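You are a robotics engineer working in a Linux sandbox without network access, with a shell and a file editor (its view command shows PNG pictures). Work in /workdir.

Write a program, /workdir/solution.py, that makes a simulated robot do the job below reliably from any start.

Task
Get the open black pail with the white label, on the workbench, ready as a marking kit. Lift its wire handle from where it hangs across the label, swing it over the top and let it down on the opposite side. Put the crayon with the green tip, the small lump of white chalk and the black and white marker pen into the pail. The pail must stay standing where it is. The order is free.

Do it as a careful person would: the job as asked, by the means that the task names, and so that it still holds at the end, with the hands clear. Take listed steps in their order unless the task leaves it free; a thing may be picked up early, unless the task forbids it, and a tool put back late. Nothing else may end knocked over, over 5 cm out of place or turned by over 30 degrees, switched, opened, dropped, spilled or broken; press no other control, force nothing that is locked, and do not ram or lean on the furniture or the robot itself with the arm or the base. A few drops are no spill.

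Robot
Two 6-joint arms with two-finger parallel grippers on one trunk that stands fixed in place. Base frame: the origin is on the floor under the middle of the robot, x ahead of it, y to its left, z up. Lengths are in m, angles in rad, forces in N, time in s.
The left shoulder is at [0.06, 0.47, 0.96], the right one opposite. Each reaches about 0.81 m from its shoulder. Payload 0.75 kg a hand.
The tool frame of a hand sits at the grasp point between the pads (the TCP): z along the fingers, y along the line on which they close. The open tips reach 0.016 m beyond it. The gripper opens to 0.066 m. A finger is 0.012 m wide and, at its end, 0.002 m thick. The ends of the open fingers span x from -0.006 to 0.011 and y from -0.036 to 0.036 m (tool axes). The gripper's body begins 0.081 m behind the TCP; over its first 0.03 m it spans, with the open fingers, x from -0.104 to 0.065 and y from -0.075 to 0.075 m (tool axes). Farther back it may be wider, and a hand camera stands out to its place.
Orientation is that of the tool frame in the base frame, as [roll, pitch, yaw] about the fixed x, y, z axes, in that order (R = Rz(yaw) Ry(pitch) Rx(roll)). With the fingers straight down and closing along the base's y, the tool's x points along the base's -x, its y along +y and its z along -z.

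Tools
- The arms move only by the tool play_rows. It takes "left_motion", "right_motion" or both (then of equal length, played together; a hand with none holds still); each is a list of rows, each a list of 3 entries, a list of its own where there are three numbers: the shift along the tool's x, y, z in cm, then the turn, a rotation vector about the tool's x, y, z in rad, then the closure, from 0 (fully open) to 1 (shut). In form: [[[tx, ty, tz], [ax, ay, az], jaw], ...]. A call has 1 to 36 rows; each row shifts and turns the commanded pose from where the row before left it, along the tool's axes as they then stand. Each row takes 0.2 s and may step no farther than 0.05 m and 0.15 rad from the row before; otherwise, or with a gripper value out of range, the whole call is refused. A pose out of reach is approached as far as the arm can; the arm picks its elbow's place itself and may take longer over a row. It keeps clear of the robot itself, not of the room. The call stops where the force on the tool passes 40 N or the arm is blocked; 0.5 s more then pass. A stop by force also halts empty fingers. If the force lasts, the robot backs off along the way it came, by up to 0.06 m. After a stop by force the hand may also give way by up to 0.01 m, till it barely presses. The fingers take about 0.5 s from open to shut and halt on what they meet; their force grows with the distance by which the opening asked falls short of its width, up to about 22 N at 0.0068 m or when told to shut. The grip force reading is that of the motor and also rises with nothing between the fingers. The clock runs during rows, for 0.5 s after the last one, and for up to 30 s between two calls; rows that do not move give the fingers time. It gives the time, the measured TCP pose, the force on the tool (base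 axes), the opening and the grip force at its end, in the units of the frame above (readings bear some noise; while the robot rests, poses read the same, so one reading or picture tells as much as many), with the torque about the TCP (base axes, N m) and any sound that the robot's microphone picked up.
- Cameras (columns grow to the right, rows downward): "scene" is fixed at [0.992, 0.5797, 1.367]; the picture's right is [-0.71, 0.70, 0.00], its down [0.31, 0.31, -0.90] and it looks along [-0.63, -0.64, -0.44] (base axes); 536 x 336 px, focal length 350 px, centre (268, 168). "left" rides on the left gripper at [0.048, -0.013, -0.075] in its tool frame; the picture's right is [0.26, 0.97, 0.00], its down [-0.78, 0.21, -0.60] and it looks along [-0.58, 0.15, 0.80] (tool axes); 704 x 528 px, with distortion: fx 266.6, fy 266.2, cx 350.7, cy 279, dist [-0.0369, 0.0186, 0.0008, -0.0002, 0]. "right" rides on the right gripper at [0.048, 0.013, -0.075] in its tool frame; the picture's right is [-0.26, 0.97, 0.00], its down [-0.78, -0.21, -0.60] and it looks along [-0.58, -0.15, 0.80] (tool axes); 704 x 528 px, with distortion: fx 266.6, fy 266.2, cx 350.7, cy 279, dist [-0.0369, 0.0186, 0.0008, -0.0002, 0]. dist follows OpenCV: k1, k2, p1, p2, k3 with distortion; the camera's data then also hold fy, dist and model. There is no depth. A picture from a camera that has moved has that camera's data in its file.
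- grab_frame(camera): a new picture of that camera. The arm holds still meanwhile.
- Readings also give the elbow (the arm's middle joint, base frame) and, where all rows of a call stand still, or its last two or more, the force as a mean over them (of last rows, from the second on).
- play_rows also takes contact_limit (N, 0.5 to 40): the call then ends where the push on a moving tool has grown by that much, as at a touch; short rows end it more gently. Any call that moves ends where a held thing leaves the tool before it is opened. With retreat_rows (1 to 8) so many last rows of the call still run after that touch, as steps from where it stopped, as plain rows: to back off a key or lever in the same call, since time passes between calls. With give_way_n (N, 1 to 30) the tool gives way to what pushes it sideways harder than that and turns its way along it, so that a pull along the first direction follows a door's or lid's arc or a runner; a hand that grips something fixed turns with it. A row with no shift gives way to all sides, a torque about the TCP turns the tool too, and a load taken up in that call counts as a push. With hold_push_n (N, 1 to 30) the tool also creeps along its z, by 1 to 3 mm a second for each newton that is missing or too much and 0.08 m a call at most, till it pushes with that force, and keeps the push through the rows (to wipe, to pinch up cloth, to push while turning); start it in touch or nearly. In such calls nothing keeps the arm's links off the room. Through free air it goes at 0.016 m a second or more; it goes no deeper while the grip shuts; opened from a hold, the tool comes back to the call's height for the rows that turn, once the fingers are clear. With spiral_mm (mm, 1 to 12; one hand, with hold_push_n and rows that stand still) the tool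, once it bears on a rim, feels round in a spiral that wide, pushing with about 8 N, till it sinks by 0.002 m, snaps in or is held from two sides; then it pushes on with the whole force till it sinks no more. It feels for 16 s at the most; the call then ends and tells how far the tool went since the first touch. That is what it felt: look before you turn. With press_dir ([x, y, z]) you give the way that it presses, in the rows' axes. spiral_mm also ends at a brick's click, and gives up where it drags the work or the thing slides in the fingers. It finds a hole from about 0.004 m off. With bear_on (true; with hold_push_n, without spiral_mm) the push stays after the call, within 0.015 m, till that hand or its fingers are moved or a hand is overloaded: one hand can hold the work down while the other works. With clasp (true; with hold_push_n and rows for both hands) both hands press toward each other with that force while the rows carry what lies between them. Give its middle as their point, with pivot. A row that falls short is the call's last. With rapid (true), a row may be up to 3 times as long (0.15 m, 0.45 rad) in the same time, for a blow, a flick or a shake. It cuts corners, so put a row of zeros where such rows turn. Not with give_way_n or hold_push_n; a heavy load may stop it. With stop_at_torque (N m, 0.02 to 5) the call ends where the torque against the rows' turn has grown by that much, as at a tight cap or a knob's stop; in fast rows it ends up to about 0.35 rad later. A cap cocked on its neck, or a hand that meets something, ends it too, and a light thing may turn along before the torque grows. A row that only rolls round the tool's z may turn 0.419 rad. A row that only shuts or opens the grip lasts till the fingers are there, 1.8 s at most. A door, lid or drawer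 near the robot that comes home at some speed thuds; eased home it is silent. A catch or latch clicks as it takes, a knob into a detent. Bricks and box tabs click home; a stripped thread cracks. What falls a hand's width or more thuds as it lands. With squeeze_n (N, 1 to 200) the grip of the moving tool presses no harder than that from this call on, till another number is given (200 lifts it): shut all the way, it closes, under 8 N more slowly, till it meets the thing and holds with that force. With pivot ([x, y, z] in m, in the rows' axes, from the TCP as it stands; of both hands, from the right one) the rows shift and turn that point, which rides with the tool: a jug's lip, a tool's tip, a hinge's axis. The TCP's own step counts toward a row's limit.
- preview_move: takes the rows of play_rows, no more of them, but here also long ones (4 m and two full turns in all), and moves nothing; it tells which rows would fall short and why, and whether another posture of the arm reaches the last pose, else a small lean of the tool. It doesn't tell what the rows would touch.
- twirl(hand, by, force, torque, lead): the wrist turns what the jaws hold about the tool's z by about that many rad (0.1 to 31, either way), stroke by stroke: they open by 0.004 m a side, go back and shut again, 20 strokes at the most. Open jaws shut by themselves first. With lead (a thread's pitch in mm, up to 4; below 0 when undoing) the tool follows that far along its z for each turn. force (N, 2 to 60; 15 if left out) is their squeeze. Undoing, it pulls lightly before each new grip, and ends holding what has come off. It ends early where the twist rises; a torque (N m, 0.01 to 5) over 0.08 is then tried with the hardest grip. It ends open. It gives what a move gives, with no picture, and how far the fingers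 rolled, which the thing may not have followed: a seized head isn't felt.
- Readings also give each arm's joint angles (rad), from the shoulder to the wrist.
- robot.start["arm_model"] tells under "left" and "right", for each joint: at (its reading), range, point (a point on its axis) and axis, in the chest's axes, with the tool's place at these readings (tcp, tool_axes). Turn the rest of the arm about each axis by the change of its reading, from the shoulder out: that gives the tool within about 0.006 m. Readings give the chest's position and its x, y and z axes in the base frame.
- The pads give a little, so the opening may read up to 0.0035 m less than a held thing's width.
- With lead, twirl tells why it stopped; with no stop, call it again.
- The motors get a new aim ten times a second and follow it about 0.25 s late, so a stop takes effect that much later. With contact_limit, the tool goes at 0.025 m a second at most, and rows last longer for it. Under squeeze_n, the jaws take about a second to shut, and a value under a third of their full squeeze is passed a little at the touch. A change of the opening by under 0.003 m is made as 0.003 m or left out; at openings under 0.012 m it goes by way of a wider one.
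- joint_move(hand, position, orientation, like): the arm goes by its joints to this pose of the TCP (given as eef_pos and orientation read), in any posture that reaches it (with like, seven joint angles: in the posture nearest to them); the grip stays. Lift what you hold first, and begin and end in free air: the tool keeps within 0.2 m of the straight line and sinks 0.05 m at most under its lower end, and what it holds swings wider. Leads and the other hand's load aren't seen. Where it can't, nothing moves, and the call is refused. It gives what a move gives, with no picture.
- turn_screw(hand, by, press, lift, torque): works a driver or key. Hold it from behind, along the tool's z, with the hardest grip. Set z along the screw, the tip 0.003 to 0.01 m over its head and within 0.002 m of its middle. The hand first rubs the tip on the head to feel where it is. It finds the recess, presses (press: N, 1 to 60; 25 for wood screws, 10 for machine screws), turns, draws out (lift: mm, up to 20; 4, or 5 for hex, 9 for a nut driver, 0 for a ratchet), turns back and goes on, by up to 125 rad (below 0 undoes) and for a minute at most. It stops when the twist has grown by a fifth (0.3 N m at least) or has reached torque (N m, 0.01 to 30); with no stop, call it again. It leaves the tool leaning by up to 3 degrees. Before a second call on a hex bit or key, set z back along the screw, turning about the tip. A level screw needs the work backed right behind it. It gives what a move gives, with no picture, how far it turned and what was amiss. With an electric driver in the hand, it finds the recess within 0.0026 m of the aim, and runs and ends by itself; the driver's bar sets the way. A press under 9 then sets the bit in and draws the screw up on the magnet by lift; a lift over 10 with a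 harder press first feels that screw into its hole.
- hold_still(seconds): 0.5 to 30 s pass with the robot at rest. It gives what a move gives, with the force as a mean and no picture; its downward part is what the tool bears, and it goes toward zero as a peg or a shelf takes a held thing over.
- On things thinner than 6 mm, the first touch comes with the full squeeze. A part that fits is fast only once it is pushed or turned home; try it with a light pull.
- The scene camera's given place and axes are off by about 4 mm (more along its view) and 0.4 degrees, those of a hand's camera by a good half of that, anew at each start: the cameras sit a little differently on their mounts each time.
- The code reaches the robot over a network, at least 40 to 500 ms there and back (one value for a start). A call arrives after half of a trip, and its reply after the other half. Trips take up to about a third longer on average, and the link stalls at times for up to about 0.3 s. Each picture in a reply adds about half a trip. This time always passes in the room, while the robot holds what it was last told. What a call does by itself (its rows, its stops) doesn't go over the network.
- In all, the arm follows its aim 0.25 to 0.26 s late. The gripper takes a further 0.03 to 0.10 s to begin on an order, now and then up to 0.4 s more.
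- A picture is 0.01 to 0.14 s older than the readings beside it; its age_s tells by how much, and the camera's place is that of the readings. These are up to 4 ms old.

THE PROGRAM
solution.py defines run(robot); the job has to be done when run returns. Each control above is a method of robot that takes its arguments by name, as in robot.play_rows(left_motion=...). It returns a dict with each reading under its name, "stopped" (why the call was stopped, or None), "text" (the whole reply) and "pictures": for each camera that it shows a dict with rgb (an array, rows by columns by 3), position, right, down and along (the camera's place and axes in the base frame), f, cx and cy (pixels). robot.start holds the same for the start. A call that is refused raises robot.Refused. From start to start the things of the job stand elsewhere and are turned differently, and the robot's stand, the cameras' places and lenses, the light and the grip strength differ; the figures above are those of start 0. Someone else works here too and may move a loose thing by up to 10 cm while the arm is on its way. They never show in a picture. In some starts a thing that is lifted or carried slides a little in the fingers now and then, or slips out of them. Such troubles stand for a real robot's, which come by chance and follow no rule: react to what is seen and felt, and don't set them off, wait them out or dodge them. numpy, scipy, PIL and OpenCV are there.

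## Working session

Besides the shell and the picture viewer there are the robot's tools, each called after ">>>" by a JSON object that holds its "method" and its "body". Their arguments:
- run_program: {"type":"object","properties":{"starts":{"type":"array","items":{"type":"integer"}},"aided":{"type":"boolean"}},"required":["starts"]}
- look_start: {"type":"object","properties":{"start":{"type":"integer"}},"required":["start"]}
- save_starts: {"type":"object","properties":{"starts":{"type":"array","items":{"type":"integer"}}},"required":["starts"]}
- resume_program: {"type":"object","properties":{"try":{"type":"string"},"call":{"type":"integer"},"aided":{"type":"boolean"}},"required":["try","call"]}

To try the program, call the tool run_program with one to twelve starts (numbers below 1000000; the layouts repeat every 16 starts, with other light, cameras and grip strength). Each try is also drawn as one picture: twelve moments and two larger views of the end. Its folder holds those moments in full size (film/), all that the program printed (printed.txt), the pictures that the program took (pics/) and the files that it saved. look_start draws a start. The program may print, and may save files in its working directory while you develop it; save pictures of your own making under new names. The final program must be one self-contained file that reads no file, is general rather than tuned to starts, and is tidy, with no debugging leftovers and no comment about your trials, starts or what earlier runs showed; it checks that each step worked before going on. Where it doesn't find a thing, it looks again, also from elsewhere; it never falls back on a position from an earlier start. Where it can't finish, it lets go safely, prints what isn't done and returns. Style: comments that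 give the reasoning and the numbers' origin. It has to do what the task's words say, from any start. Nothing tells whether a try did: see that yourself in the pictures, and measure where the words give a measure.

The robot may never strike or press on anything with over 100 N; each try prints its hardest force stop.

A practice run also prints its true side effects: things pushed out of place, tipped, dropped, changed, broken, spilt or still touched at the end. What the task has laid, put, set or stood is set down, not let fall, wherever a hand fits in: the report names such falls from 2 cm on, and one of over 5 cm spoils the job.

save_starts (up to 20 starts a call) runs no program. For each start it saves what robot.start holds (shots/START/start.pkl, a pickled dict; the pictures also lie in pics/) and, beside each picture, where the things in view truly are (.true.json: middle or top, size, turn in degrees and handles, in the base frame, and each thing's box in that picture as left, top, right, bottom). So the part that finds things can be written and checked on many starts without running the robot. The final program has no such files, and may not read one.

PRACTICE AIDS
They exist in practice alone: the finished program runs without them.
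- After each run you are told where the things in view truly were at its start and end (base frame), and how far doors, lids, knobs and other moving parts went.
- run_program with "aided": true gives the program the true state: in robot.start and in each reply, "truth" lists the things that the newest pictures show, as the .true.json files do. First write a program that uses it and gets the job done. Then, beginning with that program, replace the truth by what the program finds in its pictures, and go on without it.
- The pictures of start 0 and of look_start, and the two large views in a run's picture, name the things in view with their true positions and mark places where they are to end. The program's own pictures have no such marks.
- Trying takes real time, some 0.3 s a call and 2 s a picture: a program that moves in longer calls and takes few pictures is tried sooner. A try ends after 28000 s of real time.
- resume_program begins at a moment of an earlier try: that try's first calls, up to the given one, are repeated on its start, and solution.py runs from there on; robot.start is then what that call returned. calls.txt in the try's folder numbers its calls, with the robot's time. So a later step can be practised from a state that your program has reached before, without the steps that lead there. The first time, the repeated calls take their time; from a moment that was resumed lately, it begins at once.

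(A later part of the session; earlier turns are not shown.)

>>> {"method": "run_program", "body": {"starts": [1,2], "aided": true}}

```text
start 1: the program ran to its end; ended at 165 s after 165 calls; force stops 0; side effects: none; picture: runs/021_start1/film.png
truly, at the start (base frame, m): wire handle of the pail middle [0.387, 0.158, 0.919], turned to -0.0 degrees (shut 0.0, open 170.0); marking crayon middle [0.565, -0.264, 0.808], turned 78.0 degrees; primer pail middle [0.444, 0.131, 0.889], turned 1.0 degrees; lump of chalk middle [0.609, -0.062, 0.807], turned -75.0 degrees; marker pen middle [0.56, 0.377, 0.809], turned 110.0 degrees; vice jaw middle [0.385, -0.65, 0.87], slid to -0.0 (shut 0.0, open 0.08); vice screw bar middle [0.31, -0.65, 0.846], turned to -0.0 degrees (shut 0.0, open 200.0)
truly, at the end (base frame, m): wire handle of the pail middle [0.391, 0.157, 0.919], turned to -0.0 degrees (shut 0.0, open 170.0); marking crayon middle [0.565, -0.264, 0.808], turned 78.0 degrees; primer pail middle [0.447, 0.13, 0.889], turned 1.0 degrees; lump of chalk middle [0.609, -0.062, 0.807], turned -75.0 degrees; marker pen middle [0.56, 0.377, 0.809], turned 110.0 degrees; vice jaw middle [0.385, -0.65, 0.87], slid to -0.0 (shut 0.0, open 0.08); vice screw bar middle [0.31, -0.65, 0.846], turned to -0.0 degrees (shut 0.0, open 200.0)
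truly, parts that move: wire handle of the pail turns from 0 (shut) to 170 (open) degrees: -0 at the start, -0 to 1.1 on the way, -0 at the end; vice jaw slides from 0 (shut) to 80 (open) mm: -0 at the start, -0 to -0 on the way, -0 at the end; vice screw bar turns from 0 (shut) to 200 (open) degrees: -0 at the start, -0 to -0 on the way, -0 at the end; left bench drawer slides from 0 (shut) to 330 (open) mm: 0 at the start, 0 to 0 on the way, 0 at the end; right bench drawer slides from 0 (shut) to 330 (open) mm: 0 at the start, 0 to 0 on the way, 0 at the end

start 2: the program ran to its end; ended at 81 s after 31 calls; force stops 1, the hardest at 40 N; side effects: none; picture: runs/021_start2/film.png
truly, at the start (base frame, m): wire handle of the pail middle [0.412, 0.022, 0.919], turned to -0.0 degrees (shut 0.0, open 170.0); marking crayon middle [0.532, -0.122, 0.808], turned 1.0 degrees; primer pail middle [0.47, 0.045, 0.889], turned 48.0 degrees; lump of chalk middle [0.504, -0.181, 0.807], turned -137.0 degrees; marker pen middle [0.54, 0.29, 0.809], turned 8.0 degrees
truly, at the end (base frame, m): wire handle of the pail middle [0.412, 0.022, 0.919], turned to -0.0 degrees (shut 0.0, open 170.0); marking crayon middle [0.532, -0.122, 0.808], turned 1.0 degrees; primer pail middle [0.47, 0.045, 0.889], turned 48.0 degrees; lump of chalk middle [0.504, -0.181, 0.807], turned -137.0 degrees; marker pen middle [0.54, 0.29, 0.809], turned 8.0 degrees; vice jaw middle [0.385, -0.7, 0.87], slid to -0.0 (shut 0.0, open 0.08); vice screw bar middle [0.31, -0.7, 0.846], turned to -0.0 degrees (shut 0.0, open 200.0); right bench drawer middle [0.533, -0.17, 0.686], slid to 0.0 (shut 0.0, open 0.33); M8 nut middle [0.676, -0.087, 0.857], turned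 4.0 degrees; M8 nut middle [0.692, -0.057, 0.826], turned 4.0 degrees
truly, parts that move: wire handle of the pail turns from 0 (shut) to 170 (open) degrees: -0 at the start, -0 to -0 on the way, -0 at the end; vice jaw slides from 0 (shut) to 80 (open) mm: -0 at the start, -0 to -0 on the way, -0 at the end; vice screw bar turns from 0 (shut) to 200 (open) degrees: -0 at the start, -0 to -0 on the way, -0 at the end; left bench drawer slides from 0 (shut) to 330 (open) mm: 0 at the start, 0 to 0 on the way, 0 at the end; right bench drawer slides from 0 (shut) to 330 (open) mm: 0 at the start, 0 to 0 on the way, 0 at the end
CRASH
```

```bash
cd /workdir && grep -m2 FARMISS runs/021_start1/out.txt; grep -e EXP -e Error -e FARMISS runs/021_start2/out.txt | cut -c11-110
```

```text
   93 FARMISS _exp [ 1.497  0.389  2.567 -1.85   1.424  1.477] [ 1.219  0.447  2.443 -2.117  1.336  1.438] "clock: 93.1\nleft_eef_pos: [0.2704, 0.2019, 0.9014]\nleft_orientation: [1.665, 0.084, 1.353]\nleft_ft_force: [-2.1, 6.0, 6.2]\nleft_moment: [-0.01, -0.09, 0.12]\nleft_width: 0.0204\nleft_grasp_force: 0.0\nleft_joint angles: [1.497, 0.389, 0.0, 2.567, -1.85, 1.424, 1.477]\nleft_elbow: [0.0729, 0.3019, 1.2151]\nleft hand out of reach, approached as far as the arm can: row 2 (row 2: the arm would meet the robot's body; short by 0.004 m and 0.0 rad)\nright_eef_pos: [0.3609, -0.4709, 1.1488]\nright_orientation: [3.142, 0.232, 3.14]\nright_ft_force: [4.0, 0.4, 1.4]\nright_moment: [0.02, -0.02, -0.05]\nright_width: 0.0\nright_grasp_force: 25.5\nright_joint angles: [-0.003, -0.309, 0.0, 1.611, 0.0, 1.606, -0.002]\nr"
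   98 FARMISS _exp [ 1.499  0.389  2.566 -1.843  1.419  1.471] [ 1.207  0.45   2.434 -2.129  1.33   1.436] "clock: 98.3\nleft_eef_pos: [0.2696, 0.2018, 0.9003]\nleft_orientation: [1.67, 0.08, 1.352]\nleft_ft_force: [2.6, -0.5, -0.5]\nleft_moment: [-0.01, 0.17, -0.15]\nleft_width: 0.02\nleft_grasp_force: 0.0\nleft_joint angles: [1.499, 0.389, 0.0, 2.566, -1.843, 1.419, 1.471]\nleft_elbow: [0.0719, 0.3012, 1.215]\nleft hand out of reach, approached as far as the arm can: row 1 (row 1: the arm would meet the robot's body; short by 0.009 m and 0.017 rad)\nright_eef_pos: [0.3607, -0.471, 1.1491]\nright_orientation: [3.142, 0.234, 3.14]\nright_ft_force: [3.6, -0.2, 0.5]\nright_moment: [0.05, -0.05, -0.04]\nright_width: 0.0\nright_grasp_force: 25.0\nright_joint angles: [-0.003, -0.309, 0.0, 1.613, 0.0, 1.606, -0.002]\nri"
```

```bash
cd /workdir && grep -v -e '^ *File' -e '\^\^' runs/021_start2/out.txt | tail -n 14 | cut -c1-200; tail -n 4 runs/021_start2/calls.txt
```

```text
   60 thing marker [(0.89, [3.0, 1.0]), (0.89, [3.0, 2.0]), (0.47, [128.0, 383.0])] dyaw -0
   60 survey edge 0.376 [5, 5] [ 1.2  0.8 -0.5 -4.1 -0.5 -2.4] [ 0.3  0.2 -0.2 -1.6  0.  -0.4] [ 2.4 -0.3 -3.7] [ 2.3  0.7 -2.8] call 25
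   81 STOP call 29 stopped in row 18 (left hand): the force on the tool passed its limit at 40 N (the reading
   81 Traceback (most recent call last):
    try: _exp(_J[0])
    if d == 0: J.go(arm, path[0])
    arm.follow(route(self.world(), arm, q))
    r = f(*a, **k)
    return self.track(path, openings)
    self.play(commands[1:], jaws[1:])
    self.check(self.robot.play_rows(**{self.side + "_motion": rows[first:first + 36]}, **options))
    raise Setback(f"the {self.side} arm {reply['stopped']}")
<run_path>.Setback: the left arm stopped in row 18 (left hand): the force on the tool passed its limit at 40 N (the readings are from after the stop); the commanded pose is now the measured one

28 65.8 s play_rows
29 67.8 s play_rows
30 76.6 s play_rows
31 81.1 s play_rows
```

View /workdir/runs/021_start2/film.png

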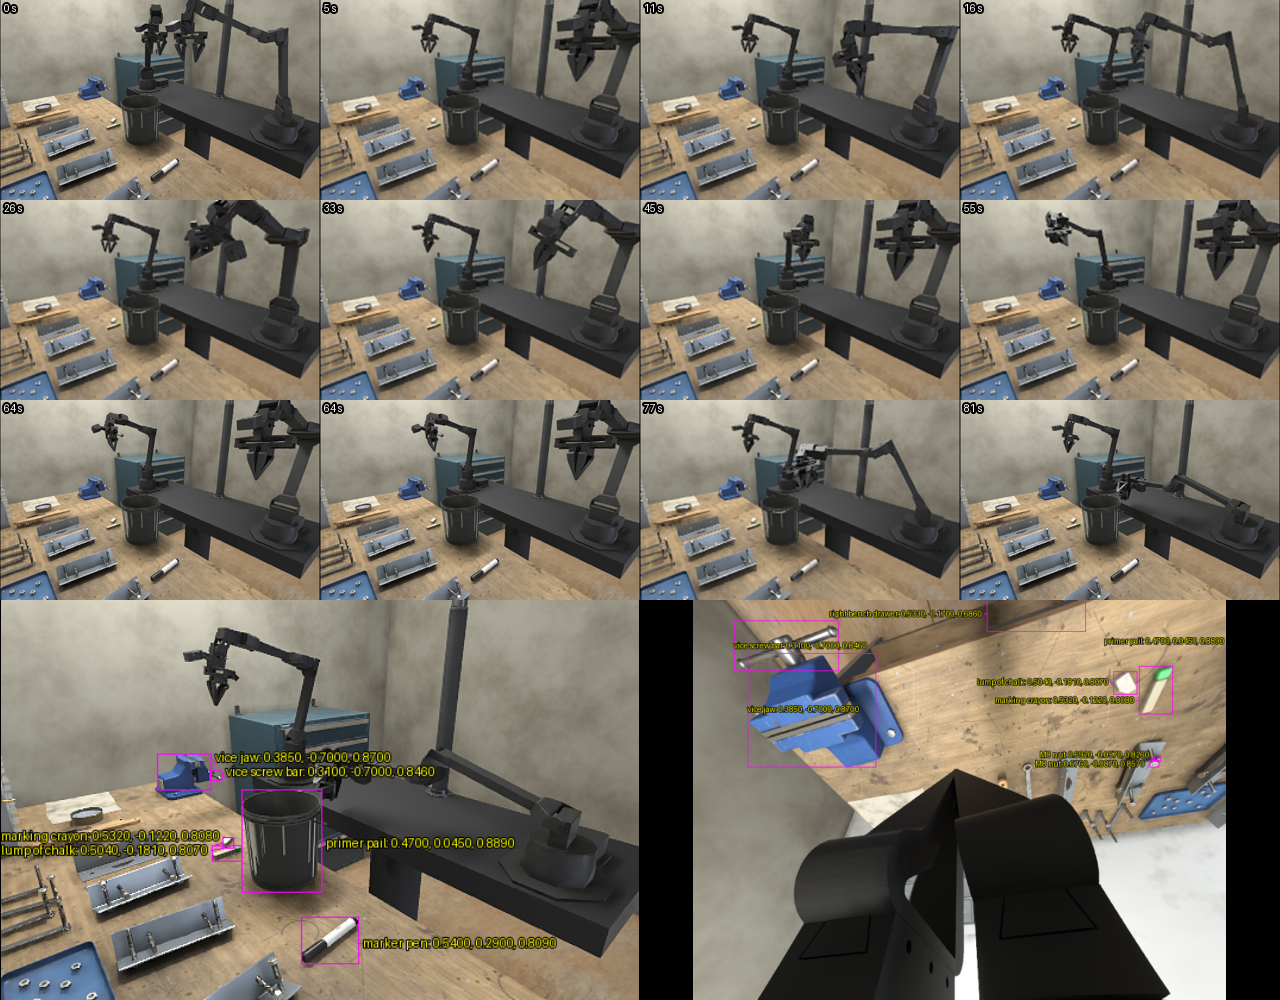

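```bash
cd /workdir; ls; wc -l src/*; cat build.sh; cat src/1_base.py src/2_arm.py
```

```text
__pycache__
build.sh
dev
m.png
m2.png
m_left.png
m_right.png
m_scene.png
m_z.png
pics
runs
shots
solution.py
src
start0
  153 src/1_base.py
  179 src/2_arm.py
  353 src/3_see.py
  281 src/4_plan.py
  290 src/5_job.py
 1256 total
#!/bin/bash
cd /workdir; cat src/*.py > solution.py; [ "$1" = -d ] && cat dev/tail.py >> solution.py; python3 -m py_compile solution.py && rm -rf __pycache__; wc -l solution.py
"""Make a marking kit of the pail: put three things in, swing the handle over.

The arms' readings are some millimetres and degrees off, so the hand cameras
first photograph the bench, and the grain of its wood calibrates each arm. The
same pictures show the pail, its handle, the things and the clutter. Every move
is then searched for with a model of the hand against what was seen.

The things go in first: the handle hangs below the rim until it is swung, and
afterwards it would stand in the hand's way.

Lengths are in m, angles in rad, places in the base frame. "Measured" sizes were
read off rectified camera pictures of the real parts.
"""
from collections import Counter, namedtuple
from contextlib import suppress
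from functools import partial

import cv2
import numpy as np
from scipy.spatial.distance import cdist
from scipy.spatial.transform import Rotation

UP = np.array([0.0, 0.0, 1.0])
BENCH = 0.800                       # measured height of the bench top

# The pail, measured: a slightly flared tube. The radii are to the wall's middle.
RIM, RIM_RADIUS, FOOT_RADIUS, HALF_WALL = 0.978, 0.082, 0.074, 0.003
FLOOR = 0.804
# Its handle, measured: half an ellipse of straight pieces of wire, hinged below
# the rim. It hangs against the wall and can turn 170 degrees to a hard stop.
HINGE, HANDLE_REACH, HANDLE_HALF_SPAN, HANDLE_PIECES = 0.949, 0.120, 0.093, 12
HANGING = np.radians(-25.6)         # elevations above the level, on the label's side
SWUNG = HANGING + np.radians(170)

# A part is a patch from `start` to `end` along a thing's axis. In one colour channel it
# stands out of its surroundings, by `contrast` at least (measured when overexposed).
PALE, GREEN, GREY = range(3)
Part = namedtuple("Part", "start end width channel contrast")
Thing = namedtuple("Thing", "name length width height parts")
THINGS = (                          # all sizes measured; small ones first, see score_in_pail
    Thing("chalk", 0.046, 0.024, 0.014,
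          (Part(-0.021, 0.021, 0.022, PALE, 0.3), Part(-0.021, 0.021, 0.022, GREY, 0.17))),
    Thing("crayon", 0.076, 0.018, 0.016,
          (Part(-0.037, -0.020, 0.018, GREEN, 0.4), Part(-0.019, 0.038, 0.017, PALE, 0.25))),
    Thing("marker pen", 0.135, 0.018, 0.018,
          (Part(-0.059, 0.020, 0.018, PALE, 0.4), Part(-0.067, 0.067, 0.019, GREY, 0.2))),
)
Place = namedtuple("Place", "x y yaw")      # of a thing on the bench
Pail = namedtuple("Pail", "x y yaw handle")  # yaw: where the handle hung; handle: its elevation

RANDOM = np.random.default_rng(0)


class Setback(Exception):
    """A step did not work; the job looks again and tries once more."""


# ---------------------------------------------------------------- geometry
# These take arrays of any leading shape, so that thousands of poses are tried at once.

def vector(*parts):
    return np.stack(np.broadcast_arrays(*parts), -1).astype(float)


def length(v):
    return np.linalg.norm(v, axis=-1)


def unit(v):
    return v / length(v)[..., None]


def heading(yaw):
    return vector(np.cos(yaw), np.sin(yaw), 0)


def inverse(R):
    return np.swapaxes(R, -1, -2)


def apply(R, v):
    return (R @ v[..., None])[..., 0]


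def turn(order, *angles):
    """Rotations about the named axes, each carried along by those before it."""
    angles = vector(*angles)
    R = Rotation.from_euler(order, angles.reshape(-1, len(order))).as_matrix()
    return R.reshape(angles.shape[:-1] + (3, 3))


def spin(rotation_vector):
    R = Rotation.from_rotvec(np.reshape(rotation_vector, (-1, 3))).as_matrix()
    return R.reshape(np.shape(rotation_vector) + (3,))


def angle_between(R, other):
    return np.arccos(np.clip(((R * other).sum((-1, -2)) - 1) / 2, -1, 1))


def downward(yaw, lean=0, side=0):
    """Tool orientation: fingers down, leant about the closing line, then across it."""
    return turn("ZYX", yaw, np.pi - lean, side)


def ring(centre, radius, height, count):
    return vector(centre[0], centre[1], height) + radius * heading(np.arange(count) * 2 * np.pi / count)


def wall_radius(height):
    return np.interp(height, [BENCH, RIM], [FOOT_RADIUS, RIM_RADIUS])


def handle_axes(yaw, elevation):
    """Columns: from the hinge to the handle's top, along the hinge, the way it moves."""
    return turn("ZY", yaw, -elevation)


def handle_point(pail, along):
    """A point of the wire; `along` counts its straight pieces from the middle."""
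    corners = np.arange(HANDLE_PIECES + 1) - HANDLE_PIECES / 2
    angles = corners * np.pi / HANDLE_PIECES
    flat = vector(np.interp(along, corners, HANDLE_REACH * np.cos(angles)),
                  np.interp(along, corners, HANDLE_HALF_SPAN * np.sin(angles)), 0)
    return vector(pail.x, pail.y, HINGE) + apply(handle_axes(pail.yaw, pail.handle), flat)


def axis_points(thing, place):
    """Centres of a row of balls, as thick as the thing, that fills it."""
    along = np.linspace(-1, 1, 9)[:, None] * (thing.length - thing.width) / 2
    return vector(place.x, place.y, BENCH + thing.height / 2) + along * heading(place.yaw)


def search(cost, low, high, count, starts=()):
    """Least cost in a box: random tries, then ever closer ones round the best so far.

    cost(tries, bound) may skip the dear part of its work for tries over `bound`.
    """
    low, high = np.asarray(low, float), np.asarray(high, float)
    best, costs = np.zeros((0, len(low))), np.zeros(0)
    tries = np.vstack([RANDOM.uniform(low, high, (count, len(low))), *starts])
    for spread in 0.15 * 0.72 ** np.arange(12):
        bound = costs[-1] if len(costs) else np.inf
        best, costs = np.vstack([best, tries]), np.r_[costs, cost(tries, bound)]
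        order = np.argsort(costs)[:12]
        best, costs = best[order], costs[order]
        tries = best.repeat(max(count // 120, 8), 0)
        # Changing only some of the values at a time lets the others keep what they found.
        change = RANDOM.normal(0, spread, tries.shape) * (RANDOM.random(tries.shape) < 0.6)
        tries = np.clip(tries + change * (high - low), low, high)
    return best[0], costs[0]


# ---------------------------------------------------------------- the arm

OPEN = 0.066                        # the gripper's widest opening
TIP = 0.016                         # the fingertips' reach beyond the TCP
JOINTS = [0, 1, 3, 4, 5, 6]         # the third of the seven joint readings never moves
BASE, SHOULDER, ELBOW, FOREARM, WRIST, ROLL = range(6)


def finger_points():
    """Outline of the shut finger on the tool's +y side, from its measured profile."""
    levels = [-0.069, -0.040, -0.020, 0.0, TIP]
    z = np.linspace(-0.061, TIP, 8)
    half = np.interp(z, levels, [0.030, 0.030, 0.019, 0.011, 0.008])
    thick = np.interp(z, levels, [0.028, 0.028, 0.019, 0.010, 0.003])
    return np.vstack([vector(0.002 + x * half, y * thick, z)
                      for x, y in ((-1, 0), (1, 0), (-1, 1), (0, 1), (1, 1))])


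FINGER = finger_points()


class Arm:
    """One arm. Joint angles q are always as the motors read them; poses are true ones."""

    def __init__(self, robot, side):
        self.robot, self.side = robot, side
        model = robot.start["arm_model"][side]
        points = np.array(model["point"])[JOINTS]
        self.shoulder = points[SHOULDER] + robot.start["chest position"]
        self.upper = length(points[ELBOW] - points[SHOULDER])
        self.fore = length(points[WRIST] - points[ELBOW])
        self.hand = length(model["tcp"] - points[WRIST])
        # The upper arm is cranked: its line leads the shoulder's reading by this angle.
        line = points[ELBOW] - points[SHOULDER]
        self.crank = np.arctan2(np.cross(UP, line) @ model["axis"][1], line[2]) - model["at"][1]
        self.mirror = np.sign(model["axis"][0][2])      # the two arms turn and roll in opposite senses
        self.signs = np.array([self.mirror, 1, 1, self.mirror, 1, self.mirror])
        self.limits = np.array(model["range"])[JOINTS].T
        self.errors = np.zeros(18)                      # see ERROR_SPREAD
        self.trim = np.zeros((2, 6))
        self.command, self.jaw = None, 0.0
        self.read(robot.start)
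        self.mount = self.camera_mount(robot.start["pictures"][side])

    def read(self, reply):
        self.q = np.array(reply[self.side + "_joint angles"])[JOINTS]
        self.width = reply[self.side + "_width"]

    def frames(self, q, errors):
        """TCP, tool axes and elbow of an arm with these errors."""
        a = np.moveaxis((q + errors[..., :6]) * self.signs, -1, 0)
        foot, tilt = self.shoulder + errors[..., 6:9], spin(errors[..., 9:12])
        upper = tilt @ turn("ZY", a[BASE], a[SHOULDER] + self.crank)
        fore = tilt @ turn("ZY", a[BASE], a[SHOULDER] + a[ELBOW])
        R = fore @ turn("ZYZ", a[FOREARM], a[WRIST], a[ROLL])
        elbow = foot + self.upper * upper[..., 2]
        return elbow + self.fore * fore[..., 2] + self.hand * R[..., 2], R, elbow

    def pose(self, q):
        return self.frames(q, self.errors)[:2]

    def believed_pose(self, q):
        """The pose as the robot itself reckons it, which is what commands are given in."""
        return self.frames(q, np.zeros(18))[:2]

    def camera_mount(self, picture):
        """Place and axes of the camera in the tool frame, from a picture just taken."""
        p, R = self.believed_pose(self.q)
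        axes = Rotation.from_matrix(np.array([picture[way] for way in ("right", "down", "along")]).T).as_matrix()
        return (picture["position"] - p) @ R, R.T @ axes

    def solve(self, p, R):
        """Joint angles, elbow up. Beyond reach the elbow comes out bent backward."""
        tilt = spin(self.errors[9:12])
        wrist = (p - self.hand * R[..., 2] - self.shoulder - self.errors[6:9]) @ tilt
        base = np.arctan2(wrist[..., 1], wrist[..., 0])
        cosine = (length(wrist) ** 2 - self.upper ** 2 - self.fore ** 2) / (2 * self.upper * self.fore)
        bend = np.arccos(np.clip(cosine, -1, 1)) - np.maximum(cosine - 1, 0)
        pitch = (np.arctan2(length(wrist[..., :2]), wrist[..., 2])
                 - np.arctan2(self.fore * np.sin(bend), self.upper + self.fore * np.cos(bend)))
        rest = inverse(tilt @ turn("ZY", base, pitch + bend)) @ R
        angles = vector(base, pitch - self.crank, bend + self.crank,
                        np.arctan2(rest[..., 1, 2], rest[..., 0, 2]),
                        np.arccos(np.clip(rest[..., 2, 2], -1, 1)),
                        np.arctan2(rest[..., 2, 1], -rest[..., 2, 0]))
        return angles * self.signs - self.errors[:6]

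    def lag(self, q):
        """Reading minus command at which each joint sticks: after rising, after falling.

        Measured by moving each joint to and fro. The shoulder's friction grows with
        its load, that is with the hand's reach.
        """
        p, R = self.believed_pose(q)
        reach = length((p - self.hand / 2 * R[:, 2] - self.shoulder)[:2])
        return self.trim + np.array([[-3.7, -2, -4, -9, -8, -7],
                                     [3.7, 46 + 95 * (reach - 0.5), 23, 4, 8, 4]]) / 1000

    def jump(self, q):
        """A joint move. Unlike rows it sets the command outright, so we know it again."""
        rising, falling = self.lag(q)
        command = q - np.where(q > self.q, rising, falling)
        p, R = self.believed_pose(command)
        reply = self.robot.joint_move(hand=self.side, position=p.tolist(),
                                      orientation=Rotation.from_matrix(R).as_euler("xyz").tolist(),
                                      like=np.insert(command, 2, 0).tolist())
        self.command = command
        self.check(reply)

    def check(self, reply):
        self.read(reply)
        if reply["stopped"]:
            self.command = self.q.copy()        # the robot does the same at a stop
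            raise Setback(f"the {self.side} arm {reply['stopped']}")

    def play(self, commands, jaws, **options):
        rows, (p, R) = [], self.believed_pose(self.command)
        for command, jaw in zip(commands, jaws):
            goal, axes = self.believed_pose(command)
            twist = Rotation.from_matrix(R.T @ axes).as_rotvec()
            # A row may step 0.05 m and 0.15 rad.
            count = int(max(length(goal - p) / 0.048, length(twist) / 0.145)) + 1
            step = (goal - p) / count
            for _ in range(count):
                rows.append([(100 * step @ R).tolist(), (twist / count).tolist(), float(jaw)])
                p, R = p + step, R @ spin(twist / count)
        self.command, self.jaw = commands[-1], jaws[-1]
        for first in range(0, len(rows), 36):
            self.check(self.robot.play_rows(**{self.side + "_motion": rows[first:first + 36]}, **options))

    def track(self, path, openings=None):
        """Follow joint angles, each joint commanded ahead by the lag that its friction makes."""
        commands, jaws = [self.command], [self.jaw]
        last, lag, way = self.q, self.q - self.command, np.zeros(6)
        for index, q in enumerate(path):
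            # Changes under 1.5 mrad (a millimetre at the hand) are not worth a reversal.
            moves = np.abs(q - last) > 0.0015
            way, last = np.where(moves, np.sign(q - last), way), np.where(moves, q, last)
            before, lag = lag, np.select([way > 0, way < 0], self.lag(q), lag)
            if np.abs(lag - before).max() > 0.02:
                # Take up most of a reversing joint's play first, or it starts after the others.
                commands.append(commands[-1] + 0.9 * (before - lag))
                jaws.append(jaws[-1])
            commands.append(last - lag)
            jaws.append(self.jaw if openings is None else 1 - openings[index] / OPEN)
        self.play(commands[1:], jaws[1:])
        # Friction differs from arm to arm: learn half of each miss.
        self.trim += np.array([way > 0, way < 0]) * np.clip(self.q - self.command - lag, -0.01, 0.01) / 2

    def follow(self, path, openings=None):
        """Track a path, and go on after a force stop that friction alone accounts for.

        The force is reckoned from motor torques. With the elbow at 0.5 to 0.8 rad,
        friction by itself was measured to read up to 41 N while the arm draws in.
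        """
        for stops_left in (3, 2, 1, 0):
            try:
                return self.track(path, openings)
            except Setback as setback:
                reached = np.argmin(length(path - self.q))
                drawing_in = path[min(reached + 1, len(path) - 1), ELBOW] > self.q[ELBOW]
                if not (stops_left and "force" in str(setback) and self.q[ELBOW] < 0.85 and drawing_in):
                    raise
                path, openings = path[reached:], None if openings is None else openings[reached:]

    def retrace(self, path):
        """Back to the beginning of a path from wherever on it the arm has got to."""
        self.follow(path[np.argmin(length(path - self.q))::-1])

    def settle(self, q):
        """Correct a miss of over 2.5 mm, the least that the sticking joints can mend."""
        for _ in range(2):
            if length(self.pose(q)[0] - self.pose(self.q)[0]) > 0.0025:
                self.follow(q[None])

    def grip(self, opening, **options):
        self.play([self.command], [1 - opening / OPEN], **options)
```

```bash
cd /workdir; cat src/4_plan.py
```

```text
# ---------------------------------------------------------------- planning

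CLUTTER_TOP = 0.870     # the tallest measured thing within reach is a bolted bracket
PLATE_EDGE, PLATE_TOP = 0.19, 0.83      # the plate that the arms stand on, measured
WANTED_GAP = 0.014      # calibration and tracking each leave some 3 mm, at worst twice that
COST_LIMIT = 30         # plans dearer than this are not carried out; see path_cost
HOVER = 0.09            # from this far back the camera sees a whole thing between the fingers
PINCH_OPENING = 0.026   # leaves 11 mm on each side of the wire
PINCH_DEPTH = 0.013     # the wire lies this far up the pads


def box_points(low, high):
    """Points about 0.013 m apart on a box's front face and round its back edge."""
    x, y = (np.linspace(a, b, round((b - a) / 0.013) + 1) for a, b in zip(low[:2], high[:2]))
    face = vector(x[:, None], y, high[2])
    back = np.vstack([face[0], face[-1], face[1:-1, 0], face[1:-1, -1]])[::2] * (1, 1, 0) + low[2] * UP
    return np.vstack([face.reshape(-1, 3), back])


# The hand's measured outline in the tool frame: finger rail, motor block and camera.
BODY = np.vstack([box_points((-0.030, -0.077, -0.095), (0.035, 0.077, -0.069)),
                  box_points((-0.108, -0.023, -0.130), (-0.040, 0.023, -0.088)),
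                  box_points((0.045, -0.035, -0.090), (0.068, 0.035, -0.064))])
HAND = np.vstack([FINGER, FINGER * (1, -1, 1), BODY])
HAND_SPREAD = np.r_[np.repeat([0.5, -0.5], len(FINGER)), np.zeros(len(BODY))]   # shift per m of opening
LINK_RADIUS = 0.04      # wrist and forearm, measured

Load = namedtuple("Load", "points radius")      # balls held in the hand, in the tool frame
NO_LOAD = Load(np.zeros((0, 3)), 0.0)
Plan = namedtuple("Plan", "cost arm choice")    # choice: the values that the search settled on
Moves = namedtuple("Moves", "p R opening dislike load", defaults=[NO_LOAD])


def excess(value, scale):
    """A cost that begins at zero and reaches 1 at `scale`."""
    return (np.maximum(value, 0) / scale) ** 2


def footprints(places, margin):
    """A map with ones where these things lie."""
    covered = np.zeros(bench_grid(0).shape[:2], np.uint8)
    for thing, place in places.items():
        ends = np.round((axis_points(thing, place)[[0, -1], :2] - MAP_CORNER) / CELL).astype(int)[:, ::-1]
        cv2.line(covered, *ends.tolist(), 1, round((thing.width + 2 * margin) / CELL))
    return covered


def closeness(occupied):
    """A map of one less the distance to anything occupied, so that off the map is free."""
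    distance = CELL * cv2.distanceTransform(np.uint8(occupied == 0), cv2.DIST_L2, 5)
    return np.float32(np.maximum(1 - distance, 0))


class World:
    """What the arms have to keep clear of."""

    def __init__(self, pail=None, clutter=None, places=None, hollow=False, handle=True):
        """With `hollow` the hand may reach into the pail and through its handle."""
        self.pail, self.hollow, self.handle = pail, hollow, handle
        self.layers = [] if pail is None else [(closeness(clutter), CLUTTER_TOP),
                                               (closeness(footprints(places, 0)), BENCH + 0.02)]

    def gap(self, points):
        height = points[..., 2]
        if self.pail is None:
            return height - RIM             # the pail may stand anywhere
        # The fingertips have to go down to the bench, and brushing it does no harm.
        gap = height - BENCH + WANTED_GAP - 0.002
        gap = np.minimum(gap, np.hypot(np.maximum(points[..., 0] - PLATE_EDGE, 0), np.maximum(height - PLATE_TOP, 0)))
        for near, top in self.layers:
            gap = np.minimum(gap, np.hypot(1 - on_map(near, points), np.maximum(height - top, 0)))
        local = points - (self.pail.x, self.pail.y, HINGE)
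        outside, above = np.hypot(local[..., 0], local[..., 1]) - wall_radius(height), height - RIM
        outside = (np.abs(outside) if self.hollow else outside) - HALF_WALL
        gap = np.minimum(gap, np.hypot(np.maximum(outside, 0), np.maximum(above, 0))
                         + np.minimum(np.maximum(outside, above), 0))
        if self.handle:
            out, along, off = np.moveaxis(local @ handle_axes(self.pail.yaw, self.pail.handle), -1, 0)
            beyond = (np.hypot(out / HANDLE_REACH, along / HANDLE_HALF_SPAN) - 1) * HANDLE_HALF_SPAN
            beyond = np.maximum(np.abs(beyond) if self.hollow else np.maximum(beyond, 0), -out)
            gap = np.minimum(gap, np.hypot(beyond, off) - 0.002)
        return gap

    def arm_gap(self, arm, q, opening, load=NO_LOAD):
        """The least gap of hand, load, wrist and forearm in each posture."""
        p, R, elbow = arm.frames(q, arm.errors)
        wrist = p - arm.hand * R[..., 2]
        hand = HAND + vector(0, np.asarray(opening)[..., None] * HAND_SPREAD, 0)
        links = np.stack([wrist + back * R[..., 2] for back in (0.07, 0.035)]
                         + [wrist + share * (elbow - wrist) for share in np.linspace(0, 0.75, 6)], -2)
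        gap = np.minimum(self.gap(p[..., None, :] + hand @ inverse(R)).min(-1), self.gap(links).min(-1) - LINK_RADIUS)
        if load.points.size:
            gap = np.minimum(gap, self.gap(p[..., None, :] + load.points @ inverse(R)).min(-1) - load.radius)
        return gap


def posture_cost(arm, q):
    cost = (excess(np.maximum(arm.limits[0] - q, q - arm.limits[1]) + 0.12, 0.015).sum(-1)
            + excess(0.9 - q[..., ELBOW], 0.12)             # see Arm.follow
            + excess(0.55 - q[..., ELBOW], 0.02)
            + excess(0.4 - q[..., WRIST], 0.04)             # a straight wrist makes the rolls race
            + excess(np.abs(q[..., FOREARM]) - 1.3, 0.2))
    # A joint that leaps between two steps has run off the end of its range.
    return cost.max(-1) + excess(np.abs(np.diff(q, axis=-2)).max((-1, -2)) - 0.5, 0.05)


def path_cost(world, arm, moves, bound):
    """About 1 for each mild drawback; a gap of 4 mm costs 10, and touching passes COST_LIMIT."""
    q = arm.solve(moves.p, moves.R)
    cost = moves.dislike + posture_cost(arm, q)
    worth = cost < bound
    if worth.any():
        opening = np.broadcast_to(moves.opening, q.shape[:2])[worth]
        points = moves.load.points
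        load = Load(points[worth] if points.ndim > 2 else points, moves.load.radius)
        gap = world.arm_gap(arm, q[worth], opening, load)
        pinch = excess(WANTED_GAP - gap, 0.004) + excess(0.004 - gap, 0.0009)
        cost[worth] += (3 * pinch.max(-1) + pinch.mean(-1)) / 4 * 1.3
    return cost


def plan(world, arm, shape, low, high, starts=()):
    """The best of the moves that shape(choices) describes."""
    def cost(tries, bound):
        if np.isinf(bound):
            # Of the first tries only the tenth with the best postures is checked for gaps.
            rough = path_cost(world, arm, shape(tries), -np.inf)
            bound = np.quantile(rough, 0.1)
            return np.where(rough < bound, path_cost(world, arm, shape(tries), bound), np.inf)
        return path_cost(world, arm, shape(tries), bound)

    choice, least = search(cost, low, high, 2500, starts)
    return Plan(least, arm, choice)


def carry_out(found, shape):
    """A plan's joint angles and moves."""
    moves = shape(found.choice[None])
    return found.arm.solve(moves.p, moves.R)[0], moves


# Swivel against the thing's axis, lean, side tilt, place along the thing, and the room
# beside each finger. More than 0.2 rad of side tilt lifts one finger over the thing.
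GRASP_RANGE = (-np.pi, -0.95, -0.2, -1, 0.007), (np.pi, 0.95, 0.2, 1, 0.018)


def grasp_moves(thing, place, choices, steps=5):
    """From a hover straight along the fingers to a thing on the bench."""
    swivel, lean, side, offset, room = choices.T
    endwise = (thing.length < OPEN - 0.014) & (np.abs(np.cos(swivel)) < 0.6)
    skew = (swivel - endwise * np.pi / 2 + np.pi / 2) % np.pi - np.pi / 2
    # Of a long thing only the 0.046 m beside the fingers add to its width.
    across = thing.width * np.abs(np.cos(swivel)) + min(thing.length, 0.046) * np.abs(np.sin(swivel))
    opening = np.minimum(across + 2 * room, OPEN)
    offset = offset * (thing.length / 2 - 0.018)
    R = downward(place.yaw + swivel, lean, side)
    spot = vector(place.x, place.y, BENCH + thing.height / 2) + offset[:, None] * heading(place.yaw)
    # The lowest corner of the fingers stops 2 mm over the bench.
    tips = BENCH + 0.002 + (opening / 2 + 0.003) * np.abs(np.sin(side)) + 0.008 * np.abs(np.sin(lean))
    p = spot + R[..., 2] * ((tips - spot[:, 2]) / R[:, 2, 2] - TIP)[:, None] - 0.002 * R[..., 0]
    # The closing pads turn the thing into line with them.
    lying = axis_points(thing, Place(0, 0, 0))[:, :1] - offset[:, None, None]
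    held = (spot[:, None] + lying * heading(place.yaw + skew)[:, None] - p[:, None]) @ R
    dislike = ((lean / 0.6) ** 2 + (side / 0.12) ** 2 + (skew / 0.2) ** 2 + (offset / 0.025) ** 2
               + endwise * (4 + (skew / 0.1) ** 2) + excess(0.018 - (opening - across) / 2, 0.006))
    back = np.linspace(HOVER, 0, steps)[:, None]
    # The thing itself may lie close to something, so it only has to stay out of it.
    return Moves(p[:, None] - back * R[:, None, :, 2], R[:, None], opening[:, None], dislike,
                 Load(held[:, None], thing.width / 2 - 0.01))


# Yaw, lean, side tilt; the thing's place against the rim's middle; slant of the way in.
DROP_RANGE = (-np.pi, -1.1, -1.1, -0.06, -0.06, -0.1, 0), (np.pi, 1.1, 1.1, 0.06, 0.06, 0.02, 1)


def drop_moves(pail, load, opening, taken, choices, steps=6):
    """From above the rim as far into the pail as the hand, which is wider than it, can go."""
    R = downward(*choices[:, :3].T)
    p = (pail.x, pail.y, RIM) + choices[:, 3:6] - R @ load.points.mean(0)
    held = p[:, None] + load.points @ inverse(R)
    way = unit(UP - choices[:, 6:] * (UP + R[..., 2]))
    lowest = np.minimum(held[..., 2].min(1) - load.radius, p[:, 2] - TIP)
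    back = np.linspace(1, 0, steps)[:, None] * ((RIM + 0.03 - lowest) / way[:, 2])[:, None, None]
    # The thing may have slid in the fingers: keep all of it 0.025 m inside the wall.
    spread = length(held[..., :2] - (pail.x, pail.y)).max(1) + load.radius
    dislike = ((choices[:, 5] + 0.1) / 0.015 + excess(spread - RIM_RADIUS + 0.025, 0.005)
               + angle_between(R, taken) / 3)
    return Moves(p[:, None] + back * way[:, None], R[:, None], opening, dislike, load)


# Two slants of the line of sight; the picture's turn about it; the target's angle below the
# picture's middle; the distance. A thing shows above the fingertips, and at 0.7 rad its height
# blurs its outline by as much as its width. The pail's floor fits between the open fingers.
CLOSE_UP_RANGE = (-0.7, -0.7, -np.pi, -0.6, 0.18), (0.7, 0.7, np.pi, -0.35, 0.32)
PEEK_RANGE = (-0.15, -0.15, -np.pi, -0.55, 0.31), (0.15, 0.15, np.pi, 0.05, 0.36)


def sight_moves(target, mount, like, pail, choices):
    """A pose, oriented about as `like`, whose camera looks down on the target past the pail, if any."""
    sight = turn("XY", choices[:, 0], choices[:, 1])
    R = sight @ turn("ZX", choices[:, 2], np.pi + choices[:, 3]) @ mount[1].T
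    eye = target + choices[:, 4:] * sight[..., 2]
    dislike = ((choices[:, :2] / 0.3) ** 2).sum(1) + angle_between(R, like) + choices[:, 4] / 0.1
    if pail:
        dislike += 10 * behind_wall(pail, eye, target, 0.015)
    return Moves((eye - R @ mount[0])[:, None].repeat(2, 1), R[:, None], OPEN, dislike)


# The piece of wire to take; then the hand's outward tilt about the hinge and its lean
# along the wire, each at the start, in the middle and at the end of the swing.
SWING_RANGE = (-3.99, 0.0, -1.2, -1.5, -0.8, -0.8, -0.8), (3.99, 1.9, 1.4, 1.2, 0.8, 0.8, 0.8)


def swing_moves(pail, flip, choices, steps=(3, 12, 2)):
    """Up to the wire, round the hinge with it, and away; `steps` counts the poses of each.

    The pads close square to the middle of one straight piece. Askew they would
    turn the light pail until the wire lay flat on them.
    """
    piece = np.floor(choices[:, :1]) + 0.5
    done = np.r_[np.zeros(steps[0]), np.linspace(0, 1, steps[1]), np.ones(steps[2])]
    back = np.r_[np.linspace(0.07, 0, steps[0] + 1)[:-1], np.zeros(steps[1]), np.linspace(0, 0.045, steps[2] + 1)[1:]]
    blend = np.array([np.interp(done, [0, 0.5, 1], knot) for knot in np.eye(3)])
    tilt, lean, elevation = choices[:, 1:4] @ blend, choices[:, 4:7] @ blend, HANGING + done * (SWUNG - HANGING)
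    angle = piece * np.pi / HANDLE_PIECES
    bend = np.arctan2(HANDLE_REACH * np.sin(angle), HANDLE_HALF_SPAN * np.cos(angle))
    roll = np.pi / 2 - elevation - tilt     # 0: the fingers point at the hinge, one on each side of the hoop
    pointing_in = np.array([[0, 0, -1], [-1, 0, 0], [0, 1, 0]])
    R = handle_axes(pail.yaw, elevation) @ turn("ZY", bend, -roll) @ pointing_in @ turn("YZ", lean, flip * np.pi)
    wire = handle_point(pail._replace(handle=elevation), piece)
    p = wire - (back + TIP - PINCH_DEPTH)[:, None] * R[..., 2] - 0.002 * R[..., 0]
    # Pieces far from the middle have a short lever, and a changing lean twists the wire.
    dislike = ((piece[:, 0] / 1.5) ** 2 + ((lean / 0.4) ** 2 + np.sin(roll) ** 2).mean(1)
               + ((np.diff(choices[:, 4:7]) / 0.4) ** 2).sum(1))
    holding = (back == 0) & (done > 0) & (done < 1)
    return Moves(p, R, np.where(holding, 0.004, PINCH_OPENING), dislike)


def route(world, arm, goal, load=NO_LOAD, front_edge=-np.inf):
    """Joint angles that lead to `goal`, by way of two corners if the straight way is not clear.

    With `front_edge` the hand stays over the bench, well behind that edge.
    """
    start = arm.q

    def corners(choices):
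        shifts = np.pad(choices.reshape(-1, 2, 3), ((0, 0), (1, 1), (0, 3)))
        return np.array([start, start, goal, goal]) + shifts

    shares = np.r_[np.linspace(0, 1, 7)[:-1], np.linspace(1, 2, 17)[:-1], np.linspace(2, 3, 7)]
    blend = np.array([np.interp(shares, range(4), knot) for knot in np.eye(4)]).T
    end_gaps = world.arm_gap(arm, np.array([start, goal]), arm.width, load)

    def cost(choices, bound):
        q = blend @ corners(choices)
        p = arm.pose(q)[0]
        travel = np.cumsum(length(np.diff(p, axis=1, prepend=p[:, :1])), 1)
        costs = 10 * travel[:, -1] + excess(min(0.9, start[ELBOW], goal[ELBOW]) - q[..., ELBOW].min(1), 0.05)
        worth = costs < bound
        if worth.any():
            costs += excess(np.minimum(p[:, [0, -1], 0].min(1), front_edge + 0.1) - p[..., 0].min(1), 0.02)
            # At speed the hand strays by 0.02 m; the gap may shrink only toward the route's ends.
            wanted = np.minimum(np.minimum(end_gaps[0] + travel / 4, end_gaps[1] + (travel[:, -1:] - travel) / 4), 0.035)
            costs[worth] += excess(wanted[worth] - world.arm_gap(arm, q[worth], arm.width, load), 0.004).max(1)
        return costs

    choice = np.zeros(6)
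    if cost(choice[None], np.inf)[0] > cost(choice[None], -np.inf)[0] + 0.5:
        lifts = [np.array([0, -lift, 0, 0, -lift, 0]) for lift in (0.2, 0.4, 0.6)]
        choice, least = search(cost, np.tile([-0.4, -0.8, -0.3], 2), np.tile([0.4, 0.1, 0.5], 2), 60, lifts)
        if least > COST_LIMIT:
            raise Setback(f"there is no clear way for the {arm.side} arm")
    path, points = [], corners(choice[None])[0]
        # Rows of at most 0.03 m and 0.12 rad: 0.15 m a second shakes nothing loose.
        travel = length(np.diff(arm.pose(np.linspace(a, b, 9))[0], axis=0)).sum()
        count = int(np.ceil(max(travel / 0.03, np.abs(b - a).max() / 0.12)))
        path += list(np.linspace(a, b, count + 1)[1:])
    return np.array(path + [goal])
```

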